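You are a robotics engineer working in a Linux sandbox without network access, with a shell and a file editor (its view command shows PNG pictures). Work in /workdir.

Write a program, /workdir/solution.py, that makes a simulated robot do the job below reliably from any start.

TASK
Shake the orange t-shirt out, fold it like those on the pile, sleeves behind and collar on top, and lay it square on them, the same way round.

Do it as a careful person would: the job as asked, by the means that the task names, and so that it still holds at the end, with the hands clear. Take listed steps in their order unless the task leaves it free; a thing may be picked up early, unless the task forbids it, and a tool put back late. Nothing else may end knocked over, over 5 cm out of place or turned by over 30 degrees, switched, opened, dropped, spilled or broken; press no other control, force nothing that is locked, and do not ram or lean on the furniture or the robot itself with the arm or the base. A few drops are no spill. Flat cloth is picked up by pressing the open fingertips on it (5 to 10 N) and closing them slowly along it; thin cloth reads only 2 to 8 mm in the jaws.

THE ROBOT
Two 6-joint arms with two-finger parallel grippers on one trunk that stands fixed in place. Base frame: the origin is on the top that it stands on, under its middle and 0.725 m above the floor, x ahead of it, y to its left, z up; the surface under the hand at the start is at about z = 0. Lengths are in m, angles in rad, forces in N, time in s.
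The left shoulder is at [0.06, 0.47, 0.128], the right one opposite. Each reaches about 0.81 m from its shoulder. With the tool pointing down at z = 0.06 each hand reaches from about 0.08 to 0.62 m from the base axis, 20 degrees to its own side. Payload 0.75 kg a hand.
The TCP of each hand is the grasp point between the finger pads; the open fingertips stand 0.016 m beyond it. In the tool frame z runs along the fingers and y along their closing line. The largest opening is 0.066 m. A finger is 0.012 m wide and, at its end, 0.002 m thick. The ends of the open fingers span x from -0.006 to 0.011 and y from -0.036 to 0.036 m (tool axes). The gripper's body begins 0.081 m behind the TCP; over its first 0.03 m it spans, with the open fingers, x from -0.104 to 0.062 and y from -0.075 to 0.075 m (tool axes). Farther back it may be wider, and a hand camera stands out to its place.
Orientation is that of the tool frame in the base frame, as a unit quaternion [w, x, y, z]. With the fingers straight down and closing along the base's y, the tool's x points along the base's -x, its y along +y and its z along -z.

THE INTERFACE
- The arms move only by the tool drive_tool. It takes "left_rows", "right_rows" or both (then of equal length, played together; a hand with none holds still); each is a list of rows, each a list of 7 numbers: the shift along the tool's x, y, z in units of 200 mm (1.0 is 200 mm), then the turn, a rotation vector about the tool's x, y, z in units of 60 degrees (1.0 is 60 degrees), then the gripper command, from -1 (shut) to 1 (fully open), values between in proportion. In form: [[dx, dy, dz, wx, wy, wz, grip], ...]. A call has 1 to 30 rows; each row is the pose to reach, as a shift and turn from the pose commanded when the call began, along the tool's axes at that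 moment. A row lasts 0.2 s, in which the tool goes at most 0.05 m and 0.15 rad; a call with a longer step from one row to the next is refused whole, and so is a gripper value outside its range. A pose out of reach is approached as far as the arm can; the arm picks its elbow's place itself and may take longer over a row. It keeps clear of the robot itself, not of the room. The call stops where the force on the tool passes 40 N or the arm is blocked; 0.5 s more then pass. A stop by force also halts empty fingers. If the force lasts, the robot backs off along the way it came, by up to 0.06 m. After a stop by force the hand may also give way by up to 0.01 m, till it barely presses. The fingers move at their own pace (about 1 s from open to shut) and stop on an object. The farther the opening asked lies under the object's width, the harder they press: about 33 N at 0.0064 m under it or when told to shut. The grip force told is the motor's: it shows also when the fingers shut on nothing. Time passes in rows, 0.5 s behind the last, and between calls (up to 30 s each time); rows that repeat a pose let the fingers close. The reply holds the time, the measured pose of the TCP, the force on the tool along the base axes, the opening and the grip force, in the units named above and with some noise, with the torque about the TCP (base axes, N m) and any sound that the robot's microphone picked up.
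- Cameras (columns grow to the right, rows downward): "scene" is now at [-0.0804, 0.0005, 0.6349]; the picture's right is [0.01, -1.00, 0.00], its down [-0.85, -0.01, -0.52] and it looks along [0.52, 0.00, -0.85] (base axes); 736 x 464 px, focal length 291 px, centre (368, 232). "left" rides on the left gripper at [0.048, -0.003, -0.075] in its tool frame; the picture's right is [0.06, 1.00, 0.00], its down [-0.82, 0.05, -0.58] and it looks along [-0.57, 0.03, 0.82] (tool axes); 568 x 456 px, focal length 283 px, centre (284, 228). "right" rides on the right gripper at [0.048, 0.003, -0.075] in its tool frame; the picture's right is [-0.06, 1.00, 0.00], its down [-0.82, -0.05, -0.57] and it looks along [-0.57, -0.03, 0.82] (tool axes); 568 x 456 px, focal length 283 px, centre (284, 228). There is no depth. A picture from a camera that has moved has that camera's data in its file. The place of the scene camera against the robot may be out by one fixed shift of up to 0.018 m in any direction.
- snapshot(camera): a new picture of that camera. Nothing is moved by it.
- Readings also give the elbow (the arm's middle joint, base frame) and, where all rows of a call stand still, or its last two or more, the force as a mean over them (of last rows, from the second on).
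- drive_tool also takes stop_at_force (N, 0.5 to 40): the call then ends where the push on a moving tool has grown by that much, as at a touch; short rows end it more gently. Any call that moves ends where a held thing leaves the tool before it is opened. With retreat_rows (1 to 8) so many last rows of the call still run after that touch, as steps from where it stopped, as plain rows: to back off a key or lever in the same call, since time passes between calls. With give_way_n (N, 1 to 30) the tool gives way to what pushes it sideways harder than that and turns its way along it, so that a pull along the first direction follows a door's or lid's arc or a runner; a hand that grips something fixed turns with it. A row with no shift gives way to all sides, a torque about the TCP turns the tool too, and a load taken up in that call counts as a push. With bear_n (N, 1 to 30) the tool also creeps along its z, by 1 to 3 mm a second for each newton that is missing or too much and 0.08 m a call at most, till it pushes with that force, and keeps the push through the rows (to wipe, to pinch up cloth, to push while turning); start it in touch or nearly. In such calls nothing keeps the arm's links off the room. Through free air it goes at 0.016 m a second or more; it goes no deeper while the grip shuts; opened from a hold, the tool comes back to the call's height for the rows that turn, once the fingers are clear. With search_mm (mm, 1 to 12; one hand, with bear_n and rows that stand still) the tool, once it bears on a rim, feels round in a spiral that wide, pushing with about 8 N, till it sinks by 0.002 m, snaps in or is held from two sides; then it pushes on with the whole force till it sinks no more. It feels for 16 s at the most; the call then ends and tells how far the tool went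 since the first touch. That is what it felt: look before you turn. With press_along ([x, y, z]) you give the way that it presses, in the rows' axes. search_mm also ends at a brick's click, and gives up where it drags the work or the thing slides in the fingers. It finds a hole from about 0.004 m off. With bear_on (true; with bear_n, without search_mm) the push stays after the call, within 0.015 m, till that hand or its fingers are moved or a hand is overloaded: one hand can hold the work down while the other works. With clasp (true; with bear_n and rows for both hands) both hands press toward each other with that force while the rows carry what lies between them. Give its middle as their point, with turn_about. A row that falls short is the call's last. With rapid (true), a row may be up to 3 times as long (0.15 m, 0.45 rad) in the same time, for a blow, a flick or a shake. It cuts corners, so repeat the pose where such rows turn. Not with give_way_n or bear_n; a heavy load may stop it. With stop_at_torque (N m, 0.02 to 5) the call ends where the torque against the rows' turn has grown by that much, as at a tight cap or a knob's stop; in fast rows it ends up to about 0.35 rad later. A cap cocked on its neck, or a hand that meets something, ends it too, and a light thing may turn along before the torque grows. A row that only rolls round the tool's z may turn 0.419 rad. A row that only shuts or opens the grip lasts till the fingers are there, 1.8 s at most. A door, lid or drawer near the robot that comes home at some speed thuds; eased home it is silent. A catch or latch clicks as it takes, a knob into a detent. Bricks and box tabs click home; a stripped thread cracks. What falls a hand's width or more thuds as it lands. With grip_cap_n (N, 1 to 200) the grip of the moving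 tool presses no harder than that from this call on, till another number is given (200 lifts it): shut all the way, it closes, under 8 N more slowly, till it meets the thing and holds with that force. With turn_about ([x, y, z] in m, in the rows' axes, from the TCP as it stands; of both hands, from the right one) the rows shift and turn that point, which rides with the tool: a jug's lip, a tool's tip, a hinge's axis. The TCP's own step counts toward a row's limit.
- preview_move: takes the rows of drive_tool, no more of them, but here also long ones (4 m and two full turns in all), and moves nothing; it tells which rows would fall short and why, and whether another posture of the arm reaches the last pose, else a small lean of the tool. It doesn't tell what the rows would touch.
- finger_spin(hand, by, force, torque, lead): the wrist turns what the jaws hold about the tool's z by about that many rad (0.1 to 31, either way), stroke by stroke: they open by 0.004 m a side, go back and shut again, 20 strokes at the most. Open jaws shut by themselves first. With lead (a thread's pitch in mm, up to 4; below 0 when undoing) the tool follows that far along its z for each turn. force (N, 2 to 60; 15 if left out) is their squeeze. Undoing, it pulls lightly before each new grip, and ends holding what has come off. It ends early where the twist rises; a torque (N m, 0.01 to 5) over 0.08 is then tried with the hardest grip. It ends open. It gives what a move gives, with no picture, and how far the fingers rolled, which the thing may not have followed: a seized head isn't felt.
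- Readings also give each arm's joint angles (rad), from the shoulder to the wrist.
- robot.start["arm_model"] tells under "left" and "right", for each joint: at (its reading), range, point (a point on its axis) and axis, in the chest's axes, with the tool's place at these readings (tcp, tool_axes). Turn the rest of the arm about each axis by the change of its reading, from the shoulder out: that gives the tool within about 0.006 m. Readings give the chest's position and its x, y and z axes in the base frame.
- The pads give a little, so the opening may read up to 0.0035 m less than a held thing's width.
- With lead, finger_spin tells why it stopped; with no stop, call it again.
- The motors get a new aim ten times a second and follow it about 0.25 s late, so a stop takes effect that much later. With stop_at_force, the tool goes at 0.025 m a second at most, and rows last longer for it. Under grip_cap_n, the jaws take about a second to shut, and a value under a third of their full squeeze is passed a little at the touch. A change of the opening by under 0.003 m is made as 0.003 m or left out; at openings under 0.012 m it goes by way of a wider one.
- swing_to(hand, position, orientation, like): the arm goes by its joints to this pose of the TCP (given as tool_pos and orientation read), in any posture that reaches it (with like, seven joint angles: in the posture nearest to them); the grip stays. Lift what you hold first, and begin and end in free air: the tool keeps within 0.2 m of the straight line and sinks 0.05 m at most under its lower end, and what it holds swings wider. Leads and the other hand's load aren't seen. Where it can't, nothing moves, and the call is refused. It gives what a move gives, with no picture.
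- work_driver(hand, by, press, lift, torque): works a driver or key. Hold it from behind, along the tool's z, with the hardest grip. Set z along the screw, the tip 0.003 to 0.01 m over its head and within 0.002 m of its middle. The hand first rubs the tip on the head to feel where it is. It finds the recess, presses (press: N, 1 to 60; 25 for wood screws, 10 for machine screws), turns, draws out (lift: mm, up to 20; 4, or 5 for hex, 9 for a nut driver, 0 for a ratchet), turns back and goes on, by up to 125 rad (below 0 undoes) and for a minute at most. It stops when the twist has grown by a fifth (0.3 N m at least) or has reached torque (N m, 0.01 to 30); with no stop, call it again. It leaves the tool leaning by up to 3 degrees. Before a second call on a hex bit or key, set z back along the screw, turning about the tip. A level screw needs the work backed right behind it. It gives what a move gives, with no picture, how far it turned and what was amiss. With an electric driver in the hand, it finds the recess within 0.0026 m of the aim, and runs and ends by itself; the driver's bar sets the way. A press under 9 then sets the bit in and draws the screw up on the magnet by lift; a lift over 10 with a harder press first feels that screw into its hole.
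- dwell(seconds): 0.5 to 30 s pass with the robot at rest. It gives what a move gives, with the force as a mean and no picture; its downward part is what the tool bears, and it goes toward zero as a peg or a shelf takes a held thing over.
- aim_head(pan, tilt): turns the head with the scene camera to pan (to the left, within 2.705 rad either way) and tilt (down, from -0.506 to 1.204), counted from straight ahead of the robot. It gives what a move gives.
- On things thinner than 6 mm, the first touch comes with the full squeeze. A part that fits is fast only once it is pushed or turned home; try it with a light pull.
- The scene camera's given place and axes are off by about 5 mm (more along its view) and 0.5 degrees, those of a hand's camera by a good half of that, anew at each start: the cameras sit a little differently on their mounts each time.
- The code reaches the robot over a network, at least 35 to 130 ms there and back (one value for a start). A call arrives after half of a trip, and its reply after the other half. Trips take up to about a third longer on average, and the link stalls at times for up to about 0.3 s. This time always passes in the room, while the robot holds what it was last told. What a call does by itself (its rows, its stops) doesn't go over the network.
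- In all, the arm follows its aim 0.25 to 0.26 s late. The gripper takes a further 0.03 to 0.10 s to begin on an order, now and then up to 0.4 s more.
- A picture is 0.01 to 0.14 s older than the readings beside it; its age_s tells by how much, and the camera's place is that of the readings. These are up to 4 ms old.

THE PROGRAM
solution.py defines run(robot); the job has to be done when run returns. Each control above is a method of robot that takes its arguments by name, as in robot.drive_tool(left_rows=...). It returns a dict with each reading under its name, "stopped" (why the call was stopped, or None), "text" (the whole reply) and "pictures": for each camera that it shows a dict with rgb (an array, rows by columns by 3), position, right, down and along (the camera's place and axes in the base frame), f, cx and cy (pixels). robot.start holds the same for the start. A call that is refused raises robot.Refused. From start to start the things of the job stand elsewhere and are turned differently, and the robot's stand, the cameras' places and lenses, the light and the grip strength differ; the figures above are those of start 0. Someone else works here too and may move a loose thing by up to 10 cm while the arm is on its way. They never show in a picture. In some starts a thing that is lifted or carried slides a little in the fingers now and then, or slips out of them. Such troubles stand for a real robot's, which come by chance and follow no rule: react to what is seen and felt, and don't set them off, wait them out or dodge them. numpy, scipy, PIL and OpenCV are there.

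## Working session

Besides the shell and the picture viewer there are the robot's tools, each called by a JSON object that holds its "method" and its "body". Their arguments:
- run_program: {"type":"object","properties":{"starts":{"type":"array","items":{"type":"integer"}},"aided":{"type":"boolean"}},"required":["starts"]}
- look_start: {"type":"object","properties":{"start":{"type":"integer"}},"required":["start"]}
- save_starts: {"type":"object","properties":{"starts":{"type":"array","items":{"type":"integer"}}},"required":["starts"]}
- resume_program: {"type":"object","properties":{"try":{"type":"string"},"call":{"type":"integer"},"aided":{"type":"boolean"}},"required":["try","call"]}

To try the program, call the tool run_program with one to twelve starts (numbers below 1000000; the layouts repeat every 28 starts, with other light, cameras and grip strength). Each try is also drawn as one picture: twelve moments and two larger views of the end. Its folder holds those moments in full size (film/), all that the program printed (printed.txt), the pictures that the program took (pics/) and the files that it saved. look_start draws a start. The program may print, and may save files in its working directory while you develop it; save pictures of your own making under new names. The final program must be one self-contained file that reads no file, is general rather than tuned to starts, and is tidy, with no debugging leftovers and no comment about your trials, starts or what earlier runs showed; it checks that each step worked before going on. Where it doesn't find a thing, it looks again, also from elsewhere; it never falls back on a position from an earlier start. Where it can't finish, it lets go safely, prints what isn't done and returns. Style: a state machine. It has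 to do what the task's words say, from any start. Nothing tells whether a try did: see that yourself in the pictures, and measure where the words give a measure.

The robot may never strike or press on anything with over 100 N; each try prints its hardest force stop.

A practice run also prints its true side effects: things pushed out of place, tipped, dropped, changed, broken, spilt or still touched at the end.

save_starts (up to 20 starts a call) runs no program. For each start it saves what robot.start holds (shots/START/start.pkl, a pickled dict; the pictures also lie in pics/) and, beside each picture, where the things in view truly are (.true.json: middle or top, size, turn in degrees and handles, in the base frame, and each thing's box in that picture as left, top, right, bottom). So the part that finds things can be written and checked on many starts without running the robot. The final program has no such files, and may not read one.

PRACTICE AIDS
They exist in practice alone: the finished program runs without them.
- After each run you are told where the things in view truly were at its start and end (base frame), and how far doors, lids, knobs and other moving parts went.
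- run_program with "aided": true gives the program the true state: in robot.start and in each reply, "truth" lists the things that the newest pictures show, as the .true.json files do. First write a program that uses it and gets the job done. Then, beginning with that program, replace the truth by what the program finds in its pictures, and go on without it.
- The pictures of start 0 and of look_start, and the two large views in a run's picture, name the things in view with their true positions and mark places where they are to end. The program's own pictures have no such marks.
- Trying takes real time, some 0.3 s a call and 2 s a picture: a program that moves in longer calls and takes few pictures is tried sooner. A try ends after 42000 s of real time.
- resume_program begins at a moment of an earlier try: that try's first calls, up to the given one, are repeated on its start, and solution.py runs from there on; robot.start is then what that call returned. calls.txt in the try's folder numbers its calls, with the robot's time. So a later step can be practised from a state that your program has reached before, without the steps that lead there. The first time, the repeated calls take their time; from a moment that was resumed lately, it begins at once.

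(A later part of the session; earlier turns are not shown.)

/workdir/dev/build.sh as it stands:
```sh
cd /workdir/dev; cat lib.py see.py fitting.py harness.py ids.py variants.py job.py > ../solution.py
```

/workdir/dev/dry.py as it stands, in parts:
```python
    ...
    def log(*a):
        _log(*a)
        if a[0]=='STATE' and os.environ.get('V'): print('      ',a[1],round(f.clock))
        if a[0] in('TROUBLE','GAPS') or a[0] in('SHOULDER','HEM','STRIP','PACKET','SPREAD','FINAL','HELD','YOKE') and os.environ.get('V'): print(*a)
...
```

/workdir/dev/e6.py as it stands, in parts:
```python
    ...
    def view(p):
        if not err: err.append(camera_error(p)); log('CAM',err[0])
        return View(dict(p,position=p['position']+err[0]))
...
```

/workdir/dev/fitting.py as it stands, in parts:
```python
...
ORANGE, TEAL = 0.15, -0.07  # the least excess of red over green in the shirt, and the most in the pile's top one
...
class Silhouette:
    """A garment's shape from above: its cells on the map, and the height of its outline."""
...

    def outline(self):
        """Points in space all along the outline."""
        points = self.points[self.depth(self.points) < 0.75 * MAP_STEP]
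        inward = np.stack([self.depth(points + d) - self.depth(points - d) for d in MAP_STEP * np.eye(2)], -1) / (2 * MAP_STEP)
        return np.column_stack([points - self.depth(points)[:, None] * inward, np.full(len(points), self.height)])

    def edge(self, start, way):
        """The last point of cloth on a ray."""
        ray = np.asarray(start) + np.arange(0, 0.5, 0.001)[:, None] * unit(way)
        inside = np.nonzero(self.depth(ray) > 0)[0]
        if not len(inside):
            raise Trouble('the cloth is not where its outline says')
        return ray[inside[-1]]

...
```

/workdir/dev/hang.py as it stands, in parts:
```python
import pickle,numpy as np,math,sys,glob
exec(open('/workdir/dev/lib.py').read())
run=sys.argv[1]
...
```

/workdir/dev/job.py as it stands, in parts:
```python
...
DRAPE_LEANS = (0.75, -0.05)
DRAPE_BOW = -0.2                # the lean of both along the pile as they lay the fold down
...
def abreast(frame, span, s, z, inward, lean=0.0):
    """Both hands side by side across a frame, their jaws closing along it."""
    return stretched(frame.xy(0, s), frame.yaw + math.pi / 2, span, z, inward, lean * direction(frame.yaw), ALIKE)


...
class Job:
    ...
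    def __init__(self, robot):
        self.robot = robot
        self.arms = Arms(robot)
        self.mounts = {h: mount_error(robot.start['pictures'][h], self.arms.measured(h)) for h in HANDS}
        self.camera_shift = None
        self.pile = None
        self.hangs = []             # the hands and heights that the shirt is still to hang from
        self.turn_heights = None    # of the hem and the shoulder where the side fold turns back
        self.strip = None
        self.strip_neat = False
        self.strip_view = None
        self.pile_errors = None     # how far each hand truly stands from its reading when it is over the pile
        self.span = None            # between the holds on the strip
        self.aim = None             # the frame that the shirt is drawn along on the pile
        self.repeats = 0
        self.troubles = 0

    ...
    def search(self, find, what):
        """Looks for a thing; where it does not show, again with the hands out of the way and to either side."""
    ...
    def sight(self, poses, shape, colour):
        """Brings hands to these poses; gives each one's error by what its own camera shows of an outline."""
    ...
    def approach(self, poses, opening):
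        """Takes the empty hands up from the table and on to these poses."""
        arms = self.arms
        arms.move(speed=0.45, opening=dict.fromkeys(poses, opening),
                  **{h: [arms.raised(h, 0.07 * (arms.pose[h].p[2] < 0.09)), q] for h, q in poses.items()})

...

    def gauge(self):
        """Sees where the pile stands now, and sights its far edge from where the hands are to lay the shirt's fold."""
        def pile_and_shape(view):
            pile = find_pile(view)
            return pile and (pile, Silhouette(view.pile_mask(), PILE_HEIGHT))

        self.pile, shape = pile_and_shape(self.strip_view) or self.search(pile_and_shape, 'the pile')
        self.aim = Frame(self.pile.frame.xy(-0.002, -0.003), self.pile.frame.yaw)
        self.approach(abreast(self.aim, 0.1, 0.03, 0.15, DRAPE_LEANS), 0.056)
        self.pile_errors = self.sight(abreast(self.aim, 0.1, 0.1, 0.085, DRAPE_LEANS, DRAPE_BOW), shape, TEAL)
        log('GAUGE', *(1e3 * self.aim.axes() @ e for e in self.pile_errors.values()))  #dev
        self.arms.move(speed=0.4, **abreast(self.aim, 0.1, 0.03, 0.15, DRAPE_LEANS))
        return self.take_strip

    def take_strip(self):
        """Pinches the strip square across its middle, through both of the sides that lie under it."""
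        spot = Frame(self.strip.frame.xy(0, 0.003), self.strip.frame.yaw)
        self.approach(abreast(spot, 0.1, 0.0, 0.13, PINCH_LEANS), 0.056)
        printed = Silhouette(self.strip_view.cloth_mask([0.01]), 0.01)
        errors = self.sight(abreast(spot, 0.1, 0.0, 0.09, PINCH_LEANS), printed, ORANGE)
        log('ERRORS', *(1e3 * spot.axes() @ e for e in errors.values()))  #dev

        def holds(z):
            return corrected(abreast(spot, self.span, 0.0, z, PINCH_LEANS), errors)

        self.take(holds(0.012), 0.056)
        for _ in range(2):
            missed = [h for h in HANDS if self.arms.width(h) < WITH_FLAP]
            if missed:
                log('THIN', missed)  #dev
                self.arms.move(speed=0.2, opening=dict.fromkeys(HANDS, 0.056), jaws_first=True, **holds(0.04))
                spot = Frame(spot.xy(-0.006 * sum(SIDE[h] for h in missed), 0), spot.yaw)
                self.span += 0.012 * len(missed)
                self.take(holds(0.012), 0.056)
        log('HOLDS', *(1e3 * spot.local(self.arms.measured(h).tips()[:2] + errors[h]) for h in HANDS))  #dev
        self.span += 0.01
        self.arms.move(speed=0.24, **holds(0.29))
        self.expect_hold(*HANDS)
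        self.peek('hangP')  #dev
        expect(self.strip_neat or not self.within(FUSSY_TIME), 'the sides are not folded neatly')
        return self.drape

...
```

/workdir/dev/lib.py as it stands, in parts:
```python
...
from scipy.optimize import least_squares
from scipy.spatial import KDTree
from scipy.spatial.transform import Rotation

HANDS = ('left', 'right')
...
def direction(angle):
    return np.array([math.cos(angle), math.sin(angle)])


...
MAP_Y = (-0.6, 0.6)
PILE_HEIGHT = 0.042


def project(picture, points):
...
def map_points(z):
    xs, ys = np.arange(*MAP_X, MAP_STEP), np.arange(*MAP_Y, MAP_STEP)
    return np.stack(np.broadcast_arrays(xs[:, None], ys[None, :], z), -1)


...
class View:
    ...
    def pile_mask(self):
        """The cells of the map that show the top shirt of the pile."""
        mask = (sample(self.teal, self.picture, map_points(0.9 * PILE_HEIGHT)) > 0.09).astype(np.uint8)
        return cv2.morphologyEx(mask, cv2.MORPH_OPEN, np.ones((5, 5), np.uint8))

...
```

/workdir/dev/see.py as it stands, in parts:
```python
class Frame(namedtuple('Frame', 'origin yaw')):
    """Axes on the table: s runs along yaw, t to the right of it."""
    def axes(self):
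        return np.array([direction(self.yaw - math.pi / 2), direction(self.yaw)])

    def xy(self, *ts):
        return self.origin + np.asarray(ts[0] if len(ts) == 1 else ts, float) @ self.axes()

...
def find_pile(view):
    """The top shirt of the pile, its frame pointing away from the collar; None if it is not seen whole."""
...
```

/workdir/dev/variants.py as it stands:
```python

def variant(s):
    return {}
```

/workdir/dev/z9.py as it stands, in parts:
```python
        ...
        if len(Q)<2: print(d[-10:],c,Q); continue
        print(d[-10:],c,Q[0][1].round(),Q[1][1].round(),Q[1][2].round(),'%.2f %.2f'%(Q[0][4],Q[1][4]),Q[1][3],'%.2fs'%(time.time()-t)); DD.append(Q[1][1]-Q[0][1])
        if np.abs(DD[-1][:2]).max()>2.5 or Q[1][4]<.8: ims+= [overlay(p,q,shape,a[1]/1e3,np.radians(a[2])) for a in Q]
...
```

```bash
cd /workdir/dev; sed -i 's/< RAD)/< 0.16)/; s/< GATE)/< 0.03)/' fitting.py; python3 - <<'EOF'
import re
s=open('/workdir/dev/fitting.py').read()
i=s.index('    def outline(self):'); j=s.index('    def edge(self, start, way):')
s=s[:i]+s[j:]
open('/workdir/dev/fitting.py','w').write(s)
s=open('/workdir/dev/lib.py').read().replace("from scipy.spatial import KDTree\n","")
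open('/workdir/dev/lib.py','w').write(s)
EOF
sed -i "s/'%.2f %.2f'%(Q\[0\]\[4\],Q\[1\]\[4\])/'%.2f %.2f'%(Q[0][4],Q[1][4])/" z9.py; python3 z9.py | tail -3; cat x1.py x2.py; for r in 024 025 026; do echo == $r; grep -v '^  #\|LOOK' ../runs/${r}_start117/log.txt | head -60; tail -3 ../runs/${r}_start117/solution.py; done
```

```text
3_start123 left [ 5. 13.  1.] [ 5. 13.  1.] [2. 0. 1.] 1.00 1.00 171 0.02s
3_start123 right [ 8. -3.  2.] [ 8. -3.  2.] [ 0. -0. -1.] 1.00 1.00 610 0.02s
[0. 0. 0.] [0. 0. 0.]


def run(robot):
    robot = dev_start(robot)
    job = Job(robot); robot.arms = job.arms
    for h in HANDS: job.arms.pose[h] = job.arms.pose[h].moved(-0.003 * UP)
    back = -STRIP.axes()[0]
    def fold(tag, twist=(0, 0), span=HELD_LENGTH, land=0.0, inward=0.0, times=2, shear=(0, 0), yaw=0.0, keep=0.0, side=0.0):
        CUR.update(state=tag, k=0); turn = STRIP_WIDTH + 0.015; self = job
        def line(near, z, inw=0.3, lean=0.0, rise=0.0, k=1.0, s=0.0, y=0.0):
            leans = -lean * np.outer((0.35, 0.25), back) + k * side * np.outer((0, 1), back)
            return stretched(STRIP.xy(-near, s), STRIP.yaw + y, math.sqrt(span ** 2 - rise ** 2), z, np.add(inw, (0, k * inward)), leans, np.multiply(twist, k), rise=rise)
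        self.shake_out(stretched(STRIP.origin + 0.045, STRIP.yaw, span, 0.44, 0.45, twist=twist), times)
        self.arms.move(speed=0.3, **line(0.075, 0.365, 0.4, rise=land, s=shear[0]))
        self.arms.move(speed=0.2, **through(line(0.075, 0.335, 0.4, rise=land, s=shear[0]), line(0.02, 0.3, rise=land, s=shear[0]), line(-0.06, turn + 0.05, rise=0.5 * land, s=np.mean(shear), y=yaw / 2), line(-0.135, turn, s=shear[1], y=yaw)))
        self.look()
        self.arms.move(speed=0.2, **through(line(-0.07, turn - 0.03, lean=0.4, s=shear[1], y=yaw / 2), line(-0.02, 0.087, (0.1, 0.3), 0.9, k=max(keep, .5), s=shear[1]),
                                            line(0.027, 0.04, (0.1, 0.3), 1.0, k=keep, s=shear[1]), line(0.082, 0.019, (0.1, 0.3), 1.0, k=0, s=shear[1])))
        self.look()
    for tag, kw in PLAN:
        try: fold(tag, **kw)
        except Trouble as e: log('TROUBLE', tag, e)


def run(robot):
    robot = dev_start(robot)
    job = self = Job(robot); robot.arms = arms = job.arms
    for h in HANDS: job.arms.pose[h] = job.arms.pose[h].moved(-0.003 * UP)
    back = -STRIP.axes()[0]; self.turn_heights = np.full(2, STRIP_WIDTH + 0.015)
    def fold(tag, span=HELD_LENGTH, inward=0.0, times=3, first=0.0, adapt=True):
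        CUR.update(state=tag, k=0); turn, rise = self.turn_heights.mean(), self.turn_heights[0] - self.turn_heights[1]
        def line(near, z, inw=0.3, lean=0.0, rise=0.0, k=1.0):
            leans = -lean * np.outer((0.35, 0.25), back)
            return stretched(STRIP.xy(-near, 0), STRIP.yaw, span, z, np.add(inw, (0, k * inward)), leans, rise=rise)
        self.shake_out(stretched(STRIP.origin + 0.045, STRIP.yaw, span, 0.44, (0.45, 0.45 + first)), times)
        self.arms.move(speed=0.3, **line(0.075, 0.365, 0.4))
        self.arms.move(speed=0.2, **through(line(0.075, 0.335, 0.4), line(0.02, 0.3), line(-0.06, turn + 0.05, rise=0.6 * rise), line(-0.135, turn, rise=rise)))
        self.arms.move(speed=0.2, **through(line(-0.07, turn - 0.03, lean=0.4), line(-0.02, 0.087, (0.1, 0.3), 0.9, k=.5),
                                            line(0.027, 0.04, (0.1, 0.3), 1.0, k=0), line(0.082, 0.019, (0.1, 0.3), 1.0, k=0)))
        view = self.look()
        widths = Silhouette(view, STRIP_HEIGHTS).band(Frame(STRIP.xy(0, 0.02), STRIP.yaw), 0.09).widths
        excess = np.polyval(np.polyfit(np.linspace(-0.07, 0.11, len(widths)), widths, 1), (0.15, -0.15)) - STRIP_WIDTH
        log('HELD', widths, excess, self.turn_heights)
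        if adapt: self.turn_heights -= np.clip(0.6 * excess, -0.012, 0.012)
    def hands(tag):
        for h in HANDS:
            log('TAG', tag + h[0]); robot.snapshot(camera=h)
    def strip(tag):
        self.let_go(*HANDS, opening=0.024, shift=0.018 * back); CUR.update(state='check_strip', k=0); self.check_strip()
        spot = Frame(self.strip.frame.xy(0, 0.005), self.strip.frame.yaw + R(0.5))
        span = np.clip(np.median(self.strip.widths) - 2 * STRIP_INSET, 0.075, 0.11)
        poses = abreast(spot, span, 0.0, 0.012, PINCH_LEANS)
        arms.move(speed=0.45, opening=dict.fromkeys(HANDS, 0.056), **{h: q.moved(0.1 * UP) for h, q in poses.items()})
        hands('high')
        arms.move(speed=0.2, **{h: q.moved(0.035 * UP) for h, q in poses.items()})
        hands('low')
        arms.move(speed=0.2, **poses)
        arms.pinch(list(poses), 6.0)
        hands('pinched'); log('SPOT', spot.origin, math.degrees(spot.yaw), span)
        self.span = span + 0.01
        arms.move(speed=0.24, **abreast(spot, self.span, 0.0, 0.29, PINCH_LEANS))
        hands('hang')
        self.aim = Frame(self.pile.frame.xy(-0.002, -0.003), self.pile.frame.yaw)
    def drape(tag, rise=0.0, slant=0.0, yaw=0.0, taut=0.0, last=False):
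        CUR.update(state=tag, k=0); across = at(self.aim.axes()[0], 0.0)
        def over(s, z, lean=0.0, part=0.0):
            return stretched(self.aim.xy(slant * (1 - part), s), self.aim.yaw + math.pi / 2 + yaw, self.span + taut, z, DRAPE_LEANS, lean * direction(self.aim.yaw), ALIKE, rise * (1 - part))
        arms.move(speed=0.2, **over(-0.145, 0.29))
        lean = -0.2
        for s, z, part in ((-0.135, 0.252, 0.0), (-0.065, 0.185, 0.25), (0.02, 0.112, 0.65), (0.088, 0.058, 1.0)):
            arms.follow(0.16, across, **over(s, z, part * lean, part))
            log('AT', *(np.append(self.aim.local(q.tips()), q.tips()[2]) for q in map(arms.measured, HANDS)), self.span)
            if part == 0.25 and tag == 'd0': self.peek('landed'); hands('landed')
        self.measure_packet(self.look())
        if last:
            self.let_go(*HANDS, opening=0.03, shift=0.025 * direction(self.pile.frame.yaw)); self.measure_packet(self.look())
        else:
            arms.move(speed=0.2, **through(over(0.05, 0.115, 0.7 * lean, .7), over(-0.02, 0.2, 0.3 * lean, .3), over(-0.1, 0.275)))
    for tag, kw in PLAN:
        try: {'f': fold, 's': strip, 'd': drape}[tag[0]](tag, **kw)
        except Trouble as e: log('TROUBLE', tag, e)
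== 024
VARIANT {}
CAM [ 0.004 -0.    -0.   ]
    for tag, kw in PLAN: fold(tag, **kw)

PLAN=[('base',{}),('pre',dict(pre=.16,times=0)),('base2',{})]
== 025
VARIANT {}
CAM [ 0.004 -0.     0.001]
        except Trouble as e: log('TROUBLE', tag, e)

PLAN=[('out',dict(inward=-.5)),('twp',dict(twist=(0,.45))),('twm',dict(twist=(0,-.45))),('taut',dict(span=.376)),('slack',dict(span=.348)),('land',dict(land=.05)),('shear',dict(shear=(-.025,.01))),('side',dict(side=.4))]
== 026
VARIANT {}
CAM [ 0.003  0.001 -0.003]
HELD [0.162 0.161 0.163 0.163 0.163 0.163 0.164 0.165 0.164] [ 0.003 -0.002] [0.177 0.177]
HELD [0.163 0.164 0.163 0.164 0.164 0.166 0.166 0.164 0.164] [0.003 0.001] [0.175 0.178]
STRIP [ 0.221 -0.009] 61.3 [0.168 0.171 0.172 0.173 0.174 0.178 0.179 0.181 0.179] 0.43 0.007 neck 0.003 creases 0.24
SPOT [ 0.223 -0.005] 61.8 0.092
AT [-0.053 -0.137  0.252] [ 0.05  -0.133  0.256] 0.102
AT [-0.049 -0.066  0.174] [ 0.054 -0.068  0.179] 0.102
AT [-0.052  0.02   0.113] [0.05  0.02  0.113] 0.102
AT [-0.05   0.084  0.066] [0.049 0.089 0.059] 0.102
PACKET [-0.008  0.004  0.005 -0.015] neck 0.009 flaw 0.015 fill 0.839 0
AT [-0.052 -0.137  0.256] [ 0.051 -0.137  0.246] 0.102
AT [-0.05  -0.067  0.175] [ 0.052 -0.07   0.186] 0.102
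AT [-0.049  0.019  0.119] [0.051 0.02  0.106] 0.102
AT [-0.051  0.085  0.065] [0.049 0.091 0.059] 0.102
PACKET [-0.007  0.009  0.006 -0.015] neck 0.017 flaw 0.016 fill 0.817 0
AT [-0.052 -0.136  0.248] [ 0.051 -0.136  0.267] 0.102
AT [-0.05  -0.065  0.17 ] [ 0.052 -0.067  0.183] 0.102
AT [-0.052  0.016  0.114] [0.049 0.02  0.112] 0.102
AT [-0.051  0.087  0.068] [0.049 0.087 0.063] 0.102
PACKET [-0.009  0.013  0.008 -0.011] neck 0.014 flaw 0.022 fill 0.809 0
AT [-0.056 -0.135  0.252] [ 0.054 -0.134  0.257] 0.102
AT [-0.053 -0.066  0.174] [ 0.054 -0.068  0.189] 0.102
AT [-0.056  0.02   0.113] [0.052 0.019 0.111] 0.102
AT [-0.054  0.083  0.068] [0.051 0.089 0.059] 0.102
PACKET [-0.012  0.012  0.005 -0.017] neck 0.009 flaw 0.024 fill 0.82 0
AT [-0.053 -0.14   0.251] [ 0.05  -0.131  0.252] 0.102
AT [-0.047 -0.07   0.174] [ 0.054 -0.065  0.189] 0.102
AT [-0.051  0.012  0.111] [0.049 0.024 0.11 ] 0.102
AT [-0.051  0.08   0.072] [0.048 0.095 0.058] 0.102
PACKET [-0.005  0.016  0.004 -0.015] neck 0.025 flaw 0.021 fill 0.795 0
AT [-0.036 -0.141  0.25 ] [ 0.065 -0.137  0.254] 0.102
AT [-0.037 -0.064  0.173] [ 0.066 -0.07   0.188] 0.102
AT [-0.048  0.017  0.109] [0.056 0.021 0.108] 0.102
AT [-0.049  0.086  0.073] [0.05  0.088 0.065] 0.102
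PACKET [-0.008  0.013  0.008 -0.008] neck 0.016 flaw 0.021 fill 0.819 0
PACKET [-0.008  0.014  0.008  0.012] neck 0.016 flaw 0.022 fill 0.852 0
        except Trouble as e: log('TROUBLE', tag, e)

PLAN=[('fbase',dict(times=2)),('fout',dict(inward=-.5)),('s',{}),('d0',{}),('drise',dict(rise=.008)),('dfall',dict(rise=-.008)),('dtaut',dict(taut=.015)),('dyaw',dict(yaw=.1)),('dslant',dict(slant=.015,last=True))]
```

```bash
cd /workdir/dev; python3 - <<'EOF'
s=open('job.py').read()
i=s.index('    def gauge(self):'); j=s.index('    def take_strip(self):')
s=s[:i]+'''    def gauge(self):
        """Sees where the pile stands now, and sights it from the way that the hands are to take over it."""
        def pile_and_shape(view):
            pile = find_pile(view)
            return pile and (pile, Silhouette(view.pile_mask(), PILE_OUTLINE))

        self.pile, shape = pile_and_shape(self.strip_view) or self.search(pile_and_shape, 'the pile')
        self.aim = Frame(self.pile.frame.xy(-0.002, -0.003), self.pile.frame.yaw)
        self.approach(abreast(self.aim, 0.1, -0.04, 0.17, DRAPE_LEANS), 0.056)
        sightings = [self.sight(abreast(self.aim, 0.1, s, z, DRAPE_LEANS, part * DRAPE_BOW), shape, TEAL)
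                     for s, z, part in ((0.02, 0.13, 0.65), (0.1, 0.1, 1.0))]
        way = direction(self.aim.yaw)
        self.pile_errors = {h: way * np.mean([errors[h] @ way for errors in sightings]) for h in HANDS}
        log('GAUGE', *(1e3 * self.aim.axes() @ e for errors in sightings for e in errors.values()))  #dev
        return self.take_strip

'''+s[j:]
s=s.replace("self.pile_errors = None     # how far each hand truly stands from its reading when it is over the pile","self.pile_errors = None     # how far ahead of its reading each hand truly is on its way over the pile")
open('job.py','w').write(s)
s=open('lib.py').read()
s=s.replace("PILE_HEIGHT = 0.042\n","PILE_HEIGHT = 0.042\nPILE_OUTLINE = 0.038    # the height of its top shirt's outline\n").replace("map_points(0.9 * PILE_HEIGHT)","map_points(PILE_OUTLINE)")
open('lib.py','w').write(s)
open('variants.py','w').write('''
def variant(s):
    return {12: dict(back=1), 15: dict(reject=1), 17: dict(back=1), 19: dict(reject=1), 21: dict(back=1)}.get(s, {})
''')
EOF
sed -n '/^def outline_rays/,$p' fitting.py; sh build.sh; V=1 python3 dry.py 0 | tail -40; for s in 1 5 12 15 ; do python3 dry.py $s; done; COLLAR=1 V=1 python3 dry.py 3 | head -30
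```

```text
def outline_rays(picture, colour):
    """The directions in which a hand's camera sees the outline of a garment, except where a finger bounds it."""
    r, g, b = cv2.split(cv2.GaussianBlur(picture['rgb'].astype(np.float32), (0, 0), 1.2))
    red, blue = (r - g) / (r + g + b + 20), (b - g) / (r + g + b + 20) > 0.08
    cloth = cv2.morphologyEx(((red / colour > 1) & ~blue).astype(np.uint8), cv2.MORPH_OPEN, np.ones((5, 5)))
    beside = (((g > 0.5 * np.percentile(g, 97)) | blue) & (cloth == 0)).astype(np.uint8)
    v, u = np.nonzero((cloth - cv2.erode(cloth, np.ones((3, 3)))) * cv2.dilate(beside, np.ones((9, 9))))
    return picture['along'] + (np.outer(u + 0.5 - picture['cx'], picture['right'])
                               + np.outer(v + 0.5 - picture['cy'], picture['down'])) / picture['f']


def hand_error(picture, tips, shape, colour):
    """How far the fingertips truly lie from where they are read, by a garment's outline in the hand's camera."""
    rays = outline_rays(picture, colour)

    def hits(q):
        turn = Rotation.from_rotvec(q[3:])
        eye, ways = tips + q[:3] + turn.apply(picture['position'] - tips), turn.apply(rays)
        return eye[:2] + ways[:, :2] * (shape.height - eye[2]) / np.minimum(ways[:, 2:], -0.01)

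    if len(rays) > 100:
        rays = rays[(np.linalg.norm(hits(np.zeros(6)) - tips[:2], axis=1) < 0.16) & (abs(shape.depth(hits(np.zeros(6)))) < 0.03)]
    if len(rays) < 100:
        return np.zeros(2)
    likely = np.array([0.012, 0.012, 0.006, 0.06, 0.06, 0.06])
    q = np.zeros(6)
    for blur in (0.008, 0.002):
        q = least_squares(lambda q: np.append(np.arcsinh(shape.depth(hits(q)) / blur) * math.sqrt(40 / len(rays)), q / likely),
                          q, x_scale=likely, max_nfev=30).x
    fitting = np.mean(abs(shape.depth(hits(q))) < 0.003)
    log('SIGHT', 1e3 * q[:3], np.degrees(q[3:]), len(rays), fitting)  #dev
    return q[:2] * (fitting > 0.6 and np.linalg.norm(q[:2]) < 0.03)
===== 0
       survey 0
       pick_up 1
       find_tips 4
       find_tips 15
       spread 27
SPREAD 0.15500000000000005 0.11100000000000002 0.6933333333333334
       take_sleeve 33
       lay_by_sleeves 41
       take_hem 47
HEM 1.0 201.91171808818555 [0.30045731 0.30101627]
       lay_by_diagonal 54
YOKE 1.0 1.0 204.3747612245273 [-0.00240298 -0.0018465 ]
       take_shoulder 65
YOKE 1.0 1.0 204.3747612245273 [-0.00240298 -0.0018465 ]
SHOULDER 1.0 205.53304637163856 [ 0.18839859 -0.10240882]
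       fold_sides 74
  call 61 {'right pitchmax': 0.04} {'left': [0.26, 0.2, 0.38], 'right': [0.08, -0.13, 0.38]}
HELD [0.161 0.163 0.163 0.162 0.163 0.163 0.164 0.163 0.162] [ 0.00134074 -0.00021481] 0.0 [0.177 0.177]
       check_strip 87
STRIP [ 2.35947938e-01 -9.97890905e-05] 61.999999999999986 [0.163 0.162 0.162 0.162 0.162 0.162 0.162 0.162 0.163] 0.42529848367195733 0.0012058726040221207 neck -0.0003892614104053883 creases 0.0
       gauge 87
       take_strip 92
  call 78 {'hands': 0.023} {'left': [0.19, 0.03, 0.09], 'right': [0.27, -0.01, 0.09]}
  call 79 {'hands': 0.023} {'left': [0.19, 0.03, 0.03], 'right': [0.27, -0.01, 0.03]}
  call 80 {'hands': 0.025} {'left': [0.19, 0.03, 0.02], 'right': [0.27, -0.02, 0.02]}
       drape 101
PACKET [ 0.00387805 -0.0043879   0.00298641 -0.00185567] neck -0.004538187156458125 flaws 0.004387902668060967 0.008265951259686294 fill 0.9392462223984807 0
       inspect 111
PACKET [ 0.00387805 -0.0043879   0.00298641 -0.00185567] neck -0.004538187156458125 flaws 0.004387902668060967 0.008265951259686294 fill 0.9392462223984807 0
The shirt is shaken out, folded and laid on the pile.
       end 111
===== 1
  call 4 {'right wall': 0.009} {'left': [0.15, 0.13, 0.13], 'right': [0.2, -0.4, 0.24]}
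  call 61 {'right pitchmax': 0.04} {'left': [0.26, 0.2, 0.38], 'right': [0.08, -0.13, 0.39]}
  call 78 {'hands': 0.023} {'left': [0.19, 0.03, 0.09], 'right': [0.27, -0.01, 0.09]}
  call 79 {'hands': 0.023} {'left': [0.19, 0.03, 0.03], 'right': [0.27, -0.01, 0.03]}
  call 80 {'hands': 0.025} {'left': [0.19, 0.03, 0.02], 'right': [0.27, -0.02, 0.02]}
The shirt is shaken out, folded and laid on the pile.
       end 110
===== 5
  call 4 {'right wall': 0.006} {'left': [0.15, 0.13, 0.13], 'right': [0.2, -0.4, 0.24]}
  call 61 {'right pitchmax': 0.04} {'left': [0.26, 0.2, 0.38], 'right': [0.08, -0.13, 0.38]}
  call 78 {'hands': 0.023} {'left': [0.19, 0.03, 0.09], 'right': [0.27, -0.01, 0.09]}
  call 79 {'hands': 0.023} {'left': [0.19, 0.03, 0.03], 'right': [0.27, -0.01, 0.03]}
  call 80 {'hands': 0.025} {'left': [0.19, 0.03, 0.02], 'right': [0.27, -0.02, 0.02]}
The shirt is shaken out, folded and laid on the pile.
       end 110
===== 12
  call 61 {'right pitchmax': 0.04} {'left': [0.26, 0.2, 0.38], 'right': [0.08, -0.13, 0.39]}
  call 78 {'hands': 0.023} {'left': [0.19, 0.03, 0.09], 'right': [0.27, -0.01, 0.09]}
  call 79 {'hands': 0.023} {'left': [0.19, 0.03, 0.03], 'right': [0.27, -0.01, 0.03]}
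  call 80 {'hands': 0.025} {'left': [0.19, 0.03, 0.02], 'right': [0.27, -0.02, 0.02]}
inspect: the shirt does not lie smooth and square on the pile; it is taken off again
  call 158 {'right pitchmax': 0.04} {'left': [0.26, 0.2, 0.38], 'right': [0.08, -0.13, 0.39]}
  call 175 {'hands': 0.023} {'left': [0.19, 0.03, 0.09], 'right': [0.27, -0.01, 0.09]}
  call 176 {'hands': 0.023} {'left': [0.19, 0.03, 0.03], 'right': [0.27, -0.01, 0.03]}
  call 177 {'hands': 0.025} {'left': [0.19, 0.03, 0.02], 'right': [0.27, -0.02, 0.02]}
The shirt is shaken out, folded and laid on the pile.
       end 234
===== 15
  call 61 {'right pitchmax': 0.04} {'left': [0.26, 0.2, 0.38], 'right': [0.08, -0.13, 0.39]}
  call 78 {'hands': 0.023} {'left': [0.19, 0.03, 0.09], 'right': [0.27, -0.01, 0.09]}
  call 79 {'hands': 0.023} {'left': [0.19, 0.03, 0.03], 'right': [0.27, -0.01, 0.03]}
  call 80 {'hands': 0.025} {'left': [0.19, 0.03, 0.02], 'right': [0.27, -0.02, 0.02]}
drape: forced
TROUBLE forced
  call 154 {'right pitchmax': 0.04} {'left': [0.26, 0.2, 0.38], 'right': [0.08, -0.13, 0.39]}
  call 171 {'hands': 0.023} {'left': [0.19, 0.03, 0.09], 'right': [0.27, -0.01, 0.09]}
  call 172 {'hands': 0.023} {'left': [0.19, 0.03, 0.03], 'right': [0.27, -0.01, 0.03]}
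  call 173 {'hands': 0.025} {'left': [0.19, 0.03, 0.02], 'right': [0.27, -0.02, 0.02]}
The shirt is shaken out, folded and laid on the pile.
       end 230
===== 3
       survey 0
       pick_up 1
       find_tips 4
       find_tips 15
       spread 27
SPREAD 0.11100000000000002 0.15500000000000005 0.6933333333333334
       change_hands 33
       find_tips 44
       spread 56
SPREAD 0.15500000000000005 0.11100000000000002 0.6933333333333334
       take_sleeve 62
       lay_by_sleeves 69
       take_hem 75
HEM 1.0 201.91171808818555 [0.30045731 0.30101627]
       lay_by_diagonal 83
YOKE 1.0 1.0 204.3747612245273 [-0.00240298 -0.0018465 ]
       take_shoulder 94
YOKE 1.0 1.0 204.3747612245273 [-0.00240298 -0.0018465 ]
SHOULDER 1.0 205.53304637163856 [ 0.18839859 -0.10240882]
       fold_sides 103
  call 80 {'right pitchmax': 0.04} {'left': [0.26, 0.2, 0.38], 'right': [0.08, -0.13, 0.38]}
HELD [0.161 0.163 0.163 0.162 0.163 0.163 0.164 0.163 0.162] [ 0.00134074 -0.00021481] 0.0 [0.177 0.177]
       check_strip 115
STRIP [ 2.35947938e-01 -9.97890905e-05] 61.999999999999986 [0.163 0.162 0.162 0.162 0.162 0.162 0.162 0.162 0.163] 0.42529848367195733 0.0012058726040221207 neck -0.0003892614104053883 creases 0.0
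       gauge 115
       take_strip 120
  call 97 {'hands': 0.023} {'left': [0.19, 0.03, 0.09], 'right': [0.27, -0.01, 0.09]}
  call 98 {'hands': 0.023} {'left': [0.19, 0.03, 0.03], 'right': [0.27, -0.01, 0.03]}
  call 99 {'hands': 0.025} {'left': [0.19, 0.03, 0.02], 'right': [0.27, -0.02, 0.02]}
```

```bash
cd /workdir/dev; for f in lib see fitting job; do cp $f.py ${f}_028.py; done; sh build.sh; python3 -c "import ast;ast.parse(open('../solution.py').read())"
```

```text
(no output)
```

{"method": "run_program", "body": {"starts": [12,13,14,15,16,17,18,19,20,21,22,23], "aided": true}}

```text
start 12: the program ran to its end; ended at 864 s after 446 calls; force stops 0; side effects: none; picture: runs/028_start12/film.png
truly, at the start (base frame, m): orange t-shirt middle [0.237, 0.221, 0.03], its own corners (two of the hem, then the upper outer ends) [[0.272, 0.232, 0.002], [0.297, 0.178, 0.002], [0.292, 0.22, 0.023], [0.209, 0.202, 0.001]], the middle of its top edge [0.245, 0.15, 0.003], 21% lying open
truly, at the end (base frame, m): orange t-shirt middle [0.534, -0.059, 0.055], its own corners (two of the hem, then the upper outer ends) [[0.487, -0.16, 0.048], [0.426, -0.07, 0.059], [0.488, -0.116, 0.056], [0.516, -0.088, 0.047]], the middle of its top edge [0.453, -0.124, 0.047], 28% lying open
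take_hem: no corner of the hem lies flat
take_hem: no corner of the hem lies flat
lay_by_diagonal: the shoulder does not lie flat; once more
take_shoulder: no shoulder lies flat
lay_by_diagonal: the shoulder does not lie flat; once more
take_shoulder: the back is on top; the shirt is taken by its other sleeve
lay_by_diagonal: the shoulder does not lie flat; once more
inspect: the shirt does not lie smooth and square on the pile; it is taken off again
The shirt is shaken out, folded and laid on the pile.

start 13: the program ran to its end; ended at 414 s after 227 calls; force stops 0; side effects: none; picture: runs/028_start13/film.png
truly, at the start (base frame, m): orange t-shirt middle [0.141, 0.257, 0.03], its own corners (two of the hem, then the upper outer ends) [[0.171, 0.278, 0.002], [0.211, 0.236, 0.002], [0.193, 0.273, 0.023], [0.12, 0.23, 0.001]], the middle of its top edge [0.171, 0.192, 0.003], 21% lying open
truly, at the end (base frame, m): orange t-shirt middle [0.489, -0.052, 0.053], its own corners (two of the hem, then the upper outer ends) [[0.452, -0.164, 0.048], [0.384, -0.094, 0.049], [0.443, -0.106, 0.055], [0.477, -0.105, 0.053]], the middle of its top edge [0.422, -0.13, 0.043], 29% lying open
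fold_sides: the sides are not folded evenly; once more
take_strip: the sides are not folded neatly
take_hem: no corner of the hem lies flat
The shirt is shaken out, folded and laid on the pile.

start 14: the program ran to its end; ended at 327 s after 184 calls; force stops 0; side effects: none; picture: runs/028_start14/film.png
truly, at the start (base frame, m): orange t-shirt middle [0.157, 0.193, 0.03], its own corners (two of the hem, then the upper outer ends) [[0.194, 0.194, 0.002], [0.205, 0.136, 0.002], [0.21, 0.178, 0.023], [0.125, 0.18, 0.001]], the middle of its top edge [0.148, 0.121, 0.003], 21% lying open
truly, at the end (base frame, m): orange t-shirt middle [0.495, -0.12, 0.055], its own corners (two of the hem, then the upper outer ends) [[0.491, -0.201, 0.069], [0.387, -0.13, 0.047], [0.469, -0.192, 0.058], [0.482, -0.16, 0.046]], the middle of its top edge [0.427, -0.204, 0.043], 30% lying open; folded teal t-shirt middle [0.48, -0.131, 0.031], turned 136.0 degrees
drape: the shirt does not lie neatly on the pile
The shirt is shaken out, folded and laid on the pile.

start 15: the program ran to its end; ended at 460 s after 260 calls; force stops 0; side effects: none; picture: runs/028_start15/film.png
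truly, at the start (base frame, m): orange t-shirt middle [0.151, 0.098, 0.03], its own corners (two of the hem, then the upper outer ends) [[0.187, 0.105, 0.002], [0.208, 0.051, 0.002], [0.205, 0.092, 0.023], [0.121, 0.08, 0.001]], the middle of its top edge [0.154, 0.026, 0.003], 21% lying open
truly, at the end (base frame, m): orange t-shirt middle [0.483, -0.121, 0.057], its own corners (two of the hem, then the upper outer ends) [[0.438, -0.225, 0.046], [0.407, -0.139, 0.048], [0.471, -0.181, 0.058], [0.437, -0.165, 0.05]], the middle of its top edge [0.424, -0.212, 0.048], 27% lying open; folded teal t-shirt middle [0.48, -0.131, 0.031], turned 136.0 degrees
drape: forced
lay_by_diagonal: the shoulder does not lie flat; once more
take_shoulder: no shoulder lies flat
drape: the shirt does not lie square on the pile; once more
The shirt is shaken out, folded and laid on the pile.

start 16: the program ran to its end; ended at 153 s after 91 calls; force stops 0; side effects: none; picture: runs/028_start16/film.png
truly, at the start (base frame, m): orange t-shirt middle [0.149, 0.121, 0.03], its own corners (two of the hem, then the upper outer ends) [[0.18, 0.141, 0.002], [0.219, 0.097, 0.002], [0.202, 0.135, 0.023], [0.128, 0.095, 0.001]], the middle of its top edge [0.177, 0.055, 0.003], 21% lying open
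truly, at the end (base frame, m): orange t-shirt middle [0.492, -0.129, 0.054], its own corners (two of the hem, then the upper outer ends) [[0.455, -0.24, 0.05], [0.392, -0.179, 0.047], [0.513, -0.203, 0.061], [0.448, -0.132, 0.052]], the middle of its top edge [0.418, -0.208, 0.05], 27% lying open; folded teal t-shirt middle [0.48, -0.131, 0.031], turned 136.0 degrees
The shirt is shaken out, folded and laid on the pile.

start 17: the program ran to its end; ended at 931 s after 482 calls; force stops 0; side effects: none; picture: runs/028_start17/film.png
truly, at the start (base frame, m): orange t-shirt middle [0.112, 0.13, 0.03], its own corners (two of the hem, then the upper outer ends) [[0.147, 0.142, 0.002], [0.174, 0.09, 0.002], [0.166, 0.131, 0.023], [0.085, 0.109, 0.001]], the middle of its top edge [0.124, 0.059, 0.003], 21% lying open
truly, at the end (base frame, m): orange t-shirt middle [0.273, -0.085, 0.017], its own corners (two of the hem, then the upper outer ends) [[0.252, 0.068, 0.003], [0.29, 0.03, 0.001], [0.353, -0.251, 0.014], [0.201, -0.107, 0.033]], the middle of its top edge [0.173, -0.128, 0.002], 43% lying open; folded teal t-shirt middle [0.48, -0.131, 0.031], turned 136.0 degrees
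inspect: the shirt does not lie smooth and square on the pile; it is taken off again
take_hem: no corner of the hem lies flat
take_hem: no corner of the hem lies flat
take_hem: no corner of the hem lies flat
take_hem: no corner of the hem lies flat
take_hem: no corner of the hem lies flat
take_hem: no corner of the hem lies flat
take_hem: no corner of the hem lies flat
take_hem: no corner of the hem lies flat
take_shoulder: the back is on top; the shirt is taken by its other sleeve
take_shoulder: there is no time to begin anew
Not done: the shirt does not lie neatly folded on the pile.

start 18: the program ran to its end; ended at 345 s after 193 calls; force stops 0; side effects: none; picture: runs/028_start18/film.png
truly, at the start (base frame, m): orange t-shirt middle [0.226, 0.144, 0.03], its own corners (two of the hem, then the upper outer ends) [[0.257, 0.164, 0.002], [0.297, 0.122, 0.002], [0.279, 0.159, 0.023], [0.206, 0.117, 0.001]], the middle of its top edge [0.256, 0.078, 0.003], 21% lying open
truly, at the end (base frame, m): orange t-shirt middle [0.487, -0.125, 0.054], its own corners (two of the hem, then the upper outer ends) [[0.469, -0.236, 0.047], [0.371, -0.165, 0.047], [0.481, -0.193, 0.06], [0.461, -0.165, 0.048]], the middle of its top edge [0.417, -0.199, 0.043], 28% lying open; folded teal t-shirt middle [0.48, -0.131, 0.031], turned 136.0 degrees
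fold_sides: the sides are not folded evenly; once more
fold_sides: the sides are not folded evenly; once more
take_strip: the sides are not folded neatly
fold_sides: the sides are not folded evenly; once more
The shirt is shaken out, folded and laid on the pile.

start 19: the program ran to its end; ended at 648 s after 372 calls; force stops 0; side effects: none; picture: runs/028_start19/film.png
truly, at the start (base frame, m): orange t-shirt middle [0.135, 0.257, 0.03], its own corners (two of the hem, then the upper outer ends) [[0.171, 0.264, 0.002], [0.191, 0.209, 0.002], [0.189, 0.251, 0.023], [0.105, 0.241, 0.001]], the middle of its top edge [0.137, 0.185, 0.003], 21% lying open
truly, at the end (base frame, m): orange t-shirt middle [0.484, -0.053, 0.056], its own corners (two of the hem, then the upper outer ends) [[0.455, -0.164, 0.046], [0.391, -0.075, 0.052], [0.47, -0.141, 0.067], [0.457, -0.077, 0.057]], the middle of its top edge [0.401, -0.135, 0.043], 27% lying open
fold_sides: the sides are not folded evenly; once more
drape: forced
fold_sides: the sides are not folded evenly; once more
fold_sides: the sides are not folded evenly; once more
check_strip: the sides are not folded in
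fold_sides: the sides are not folded evenly; once more
drape: the shirt does not lie neatly on the pile
The shirt is shaken out, folded and laid on the pile.

start 20: the program ran to its end; ended at 199 s after 118 calls; force stops 0; side effects: none; picture: runs/028_start20/film.png
truly, at the start (base frame, m): orange t-shirt middle [0.198, 0.136, 0.03], its own corners (two of the hem, then the upper outer ends) [[0.222, 0.164, 0.002], [0.272, 0.134, 0.002], [0.244, 0.165, 0.023], [0.186, 0.104, 0.001]], the middle of its top edge [0.246, 0.081, 0.003], 21% lying open
truly, at the end (base frame, m): orange t-shirt middle [0.488, -0.118, 0.055], its own corners (two of the hem, then the upper outer ends) [[0.461, -0.243, 0.047], [0.405, -0.165, 0.053], [0.475, -0.183, 0.064], [0.458, -0.13, 0.06]], the middle of its top edge [0.41, -0.182, 0.043], 28% lying open; folded teal t-shirt middle [0.48, -0.131, 0.031], turned 136.0 degrees
spread: stopped in row 4 (left hand): the held thing left the tool; the commanded pose is now the measured one
The shirt is shaken out, folded and laid on the pile.

start 21: the program ran to its end; ended at 943 s after 514 calls; force stops 0; side effects: none; picture: runs/028_start21/film.png
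truly, at the start (base frame, m): orange t-shirt middle [0.095, 0.247, 0.03], its own corners (two of the hem, then the upper outer ends) [[0.129, 0.259, 0.002], [0.158, 0.208, 0.002], [0.149, 0.249, 0.023], [0.068, 0.226, 0.001]], the middle of its top edge [0.108, 0.176, 0.003], 21% lying open
truly, at the end (base frame, m): orange t-shirt middle [0.203, 0.027, 0.016], its own corners (two of the hem, then the upper outer ends) [[0.219, -0.137, 0.014], [0.165, -0.073, 0.002], [0.29, 0.095, 0.001], [0.157, 0.094, 0.011]], the middle of its top edge [0.13, 0.173, 0.002], 39% lying open
drape: the shirt does not lie square on the pile; once more
drape: the shirt does not lie neatly on the pile
drape: the shirt does not lie square on the pile; once more
inspect: the shirt does not lie smooth and square on the pile; it is taken off again
take_hem: no corner of the hem lies flat
take_shoulder: the back is on top; the shirt is taken by its other sleeve
lay_by_diagonal: the right hand holds nothing
take_hem: no corner of the hem lies flat
take_hem: no corner of the hem lies flat
take_hem: no corner of the hem lies flat
Not done: the shirt does not lie neatly folded on the pile.

start 22: the program ran to its end; ended at 160 s after 93 calls; force stops 0; side effects: none; picture: runs/028_start22/film.png
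truly, at the start (base frame, m): orange t-shirt middle [0.119, 0.124, 0.03], its own corners (two of the hem, then the upper outer ends) [[0.15, 0.144, 0.002], [0.19, 0.1, 0.002], [0.172, 0.138, 0.023], [0.098, 0.097, 0.001]], the middle of its top edge [0.149, 0.058, 0.003], 21% lying open
truly, at the end (base frame, m): orange t-shirt middle [0.493, -0.125, 0.054], its own corners (two of the hem, then the upper outer ends) [[0.473, -0.255, 0.06], [0.421, -0.178, 0.058], [0.485, -0.191, 0.053], [0.45, -0.149, 0.052]], the middle of its top edge [0.415, -0.195, 0.046], 28% lying open; folded teal t-shirt middle [0.48, -0.131, 0.031], turned 136.0 degrees
The shirt is shaken out, folded and laid on the pile.

start 23: the program ran to its end; ended at 154 s after 103 calls; force stops 0; side effects: none; picture: runs/028_start23/film.png
truly, at the start (base frame, m): orange t-shirt middle [0.168, 0.089, 0.03], its own corners (two of the hem, then the upper outer ends) [[0.199, 0.108, 0.002], [0.238, 0.064, 0.002], [0.221, 0.102, 0.023], [0.146, 0.062, 0.001]], the middle of its top edge [0.196, 0.022, 0.003], 21% lying open
truly, at the end (base frame, m): orange t-shirt middle [0.214, 0.093, 0.024], its own corners (two of the hem, then the upper outer ends) [[0.261, 0.092, 0.001], [0.241, 0.139, 0.002], [0.215, 0.087, 0.007], [0.17, 0.02, 0.001]], the middle of its top edge [0.185, 0.11, 0.005], 22% lying open; folded teal t-shirt middle [0.48, -0.131, 0.031], turned 136.0 degrees
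fold_sides: the sides are not folded evenly; once more
take_strip: no room for the hand
recover: no room for the hand
recover: no room for the hand
recover: no room for the hand
recover: no room for the hand
recover: no room for the hand
recover: no room for the hand
recover: no room for the hand
recover: no room for the hand
recover: no room for the hand
recover: no room for the hand
recover: no room for the hand
Not done: the shirt does not lie neatly folded on the pile.
```

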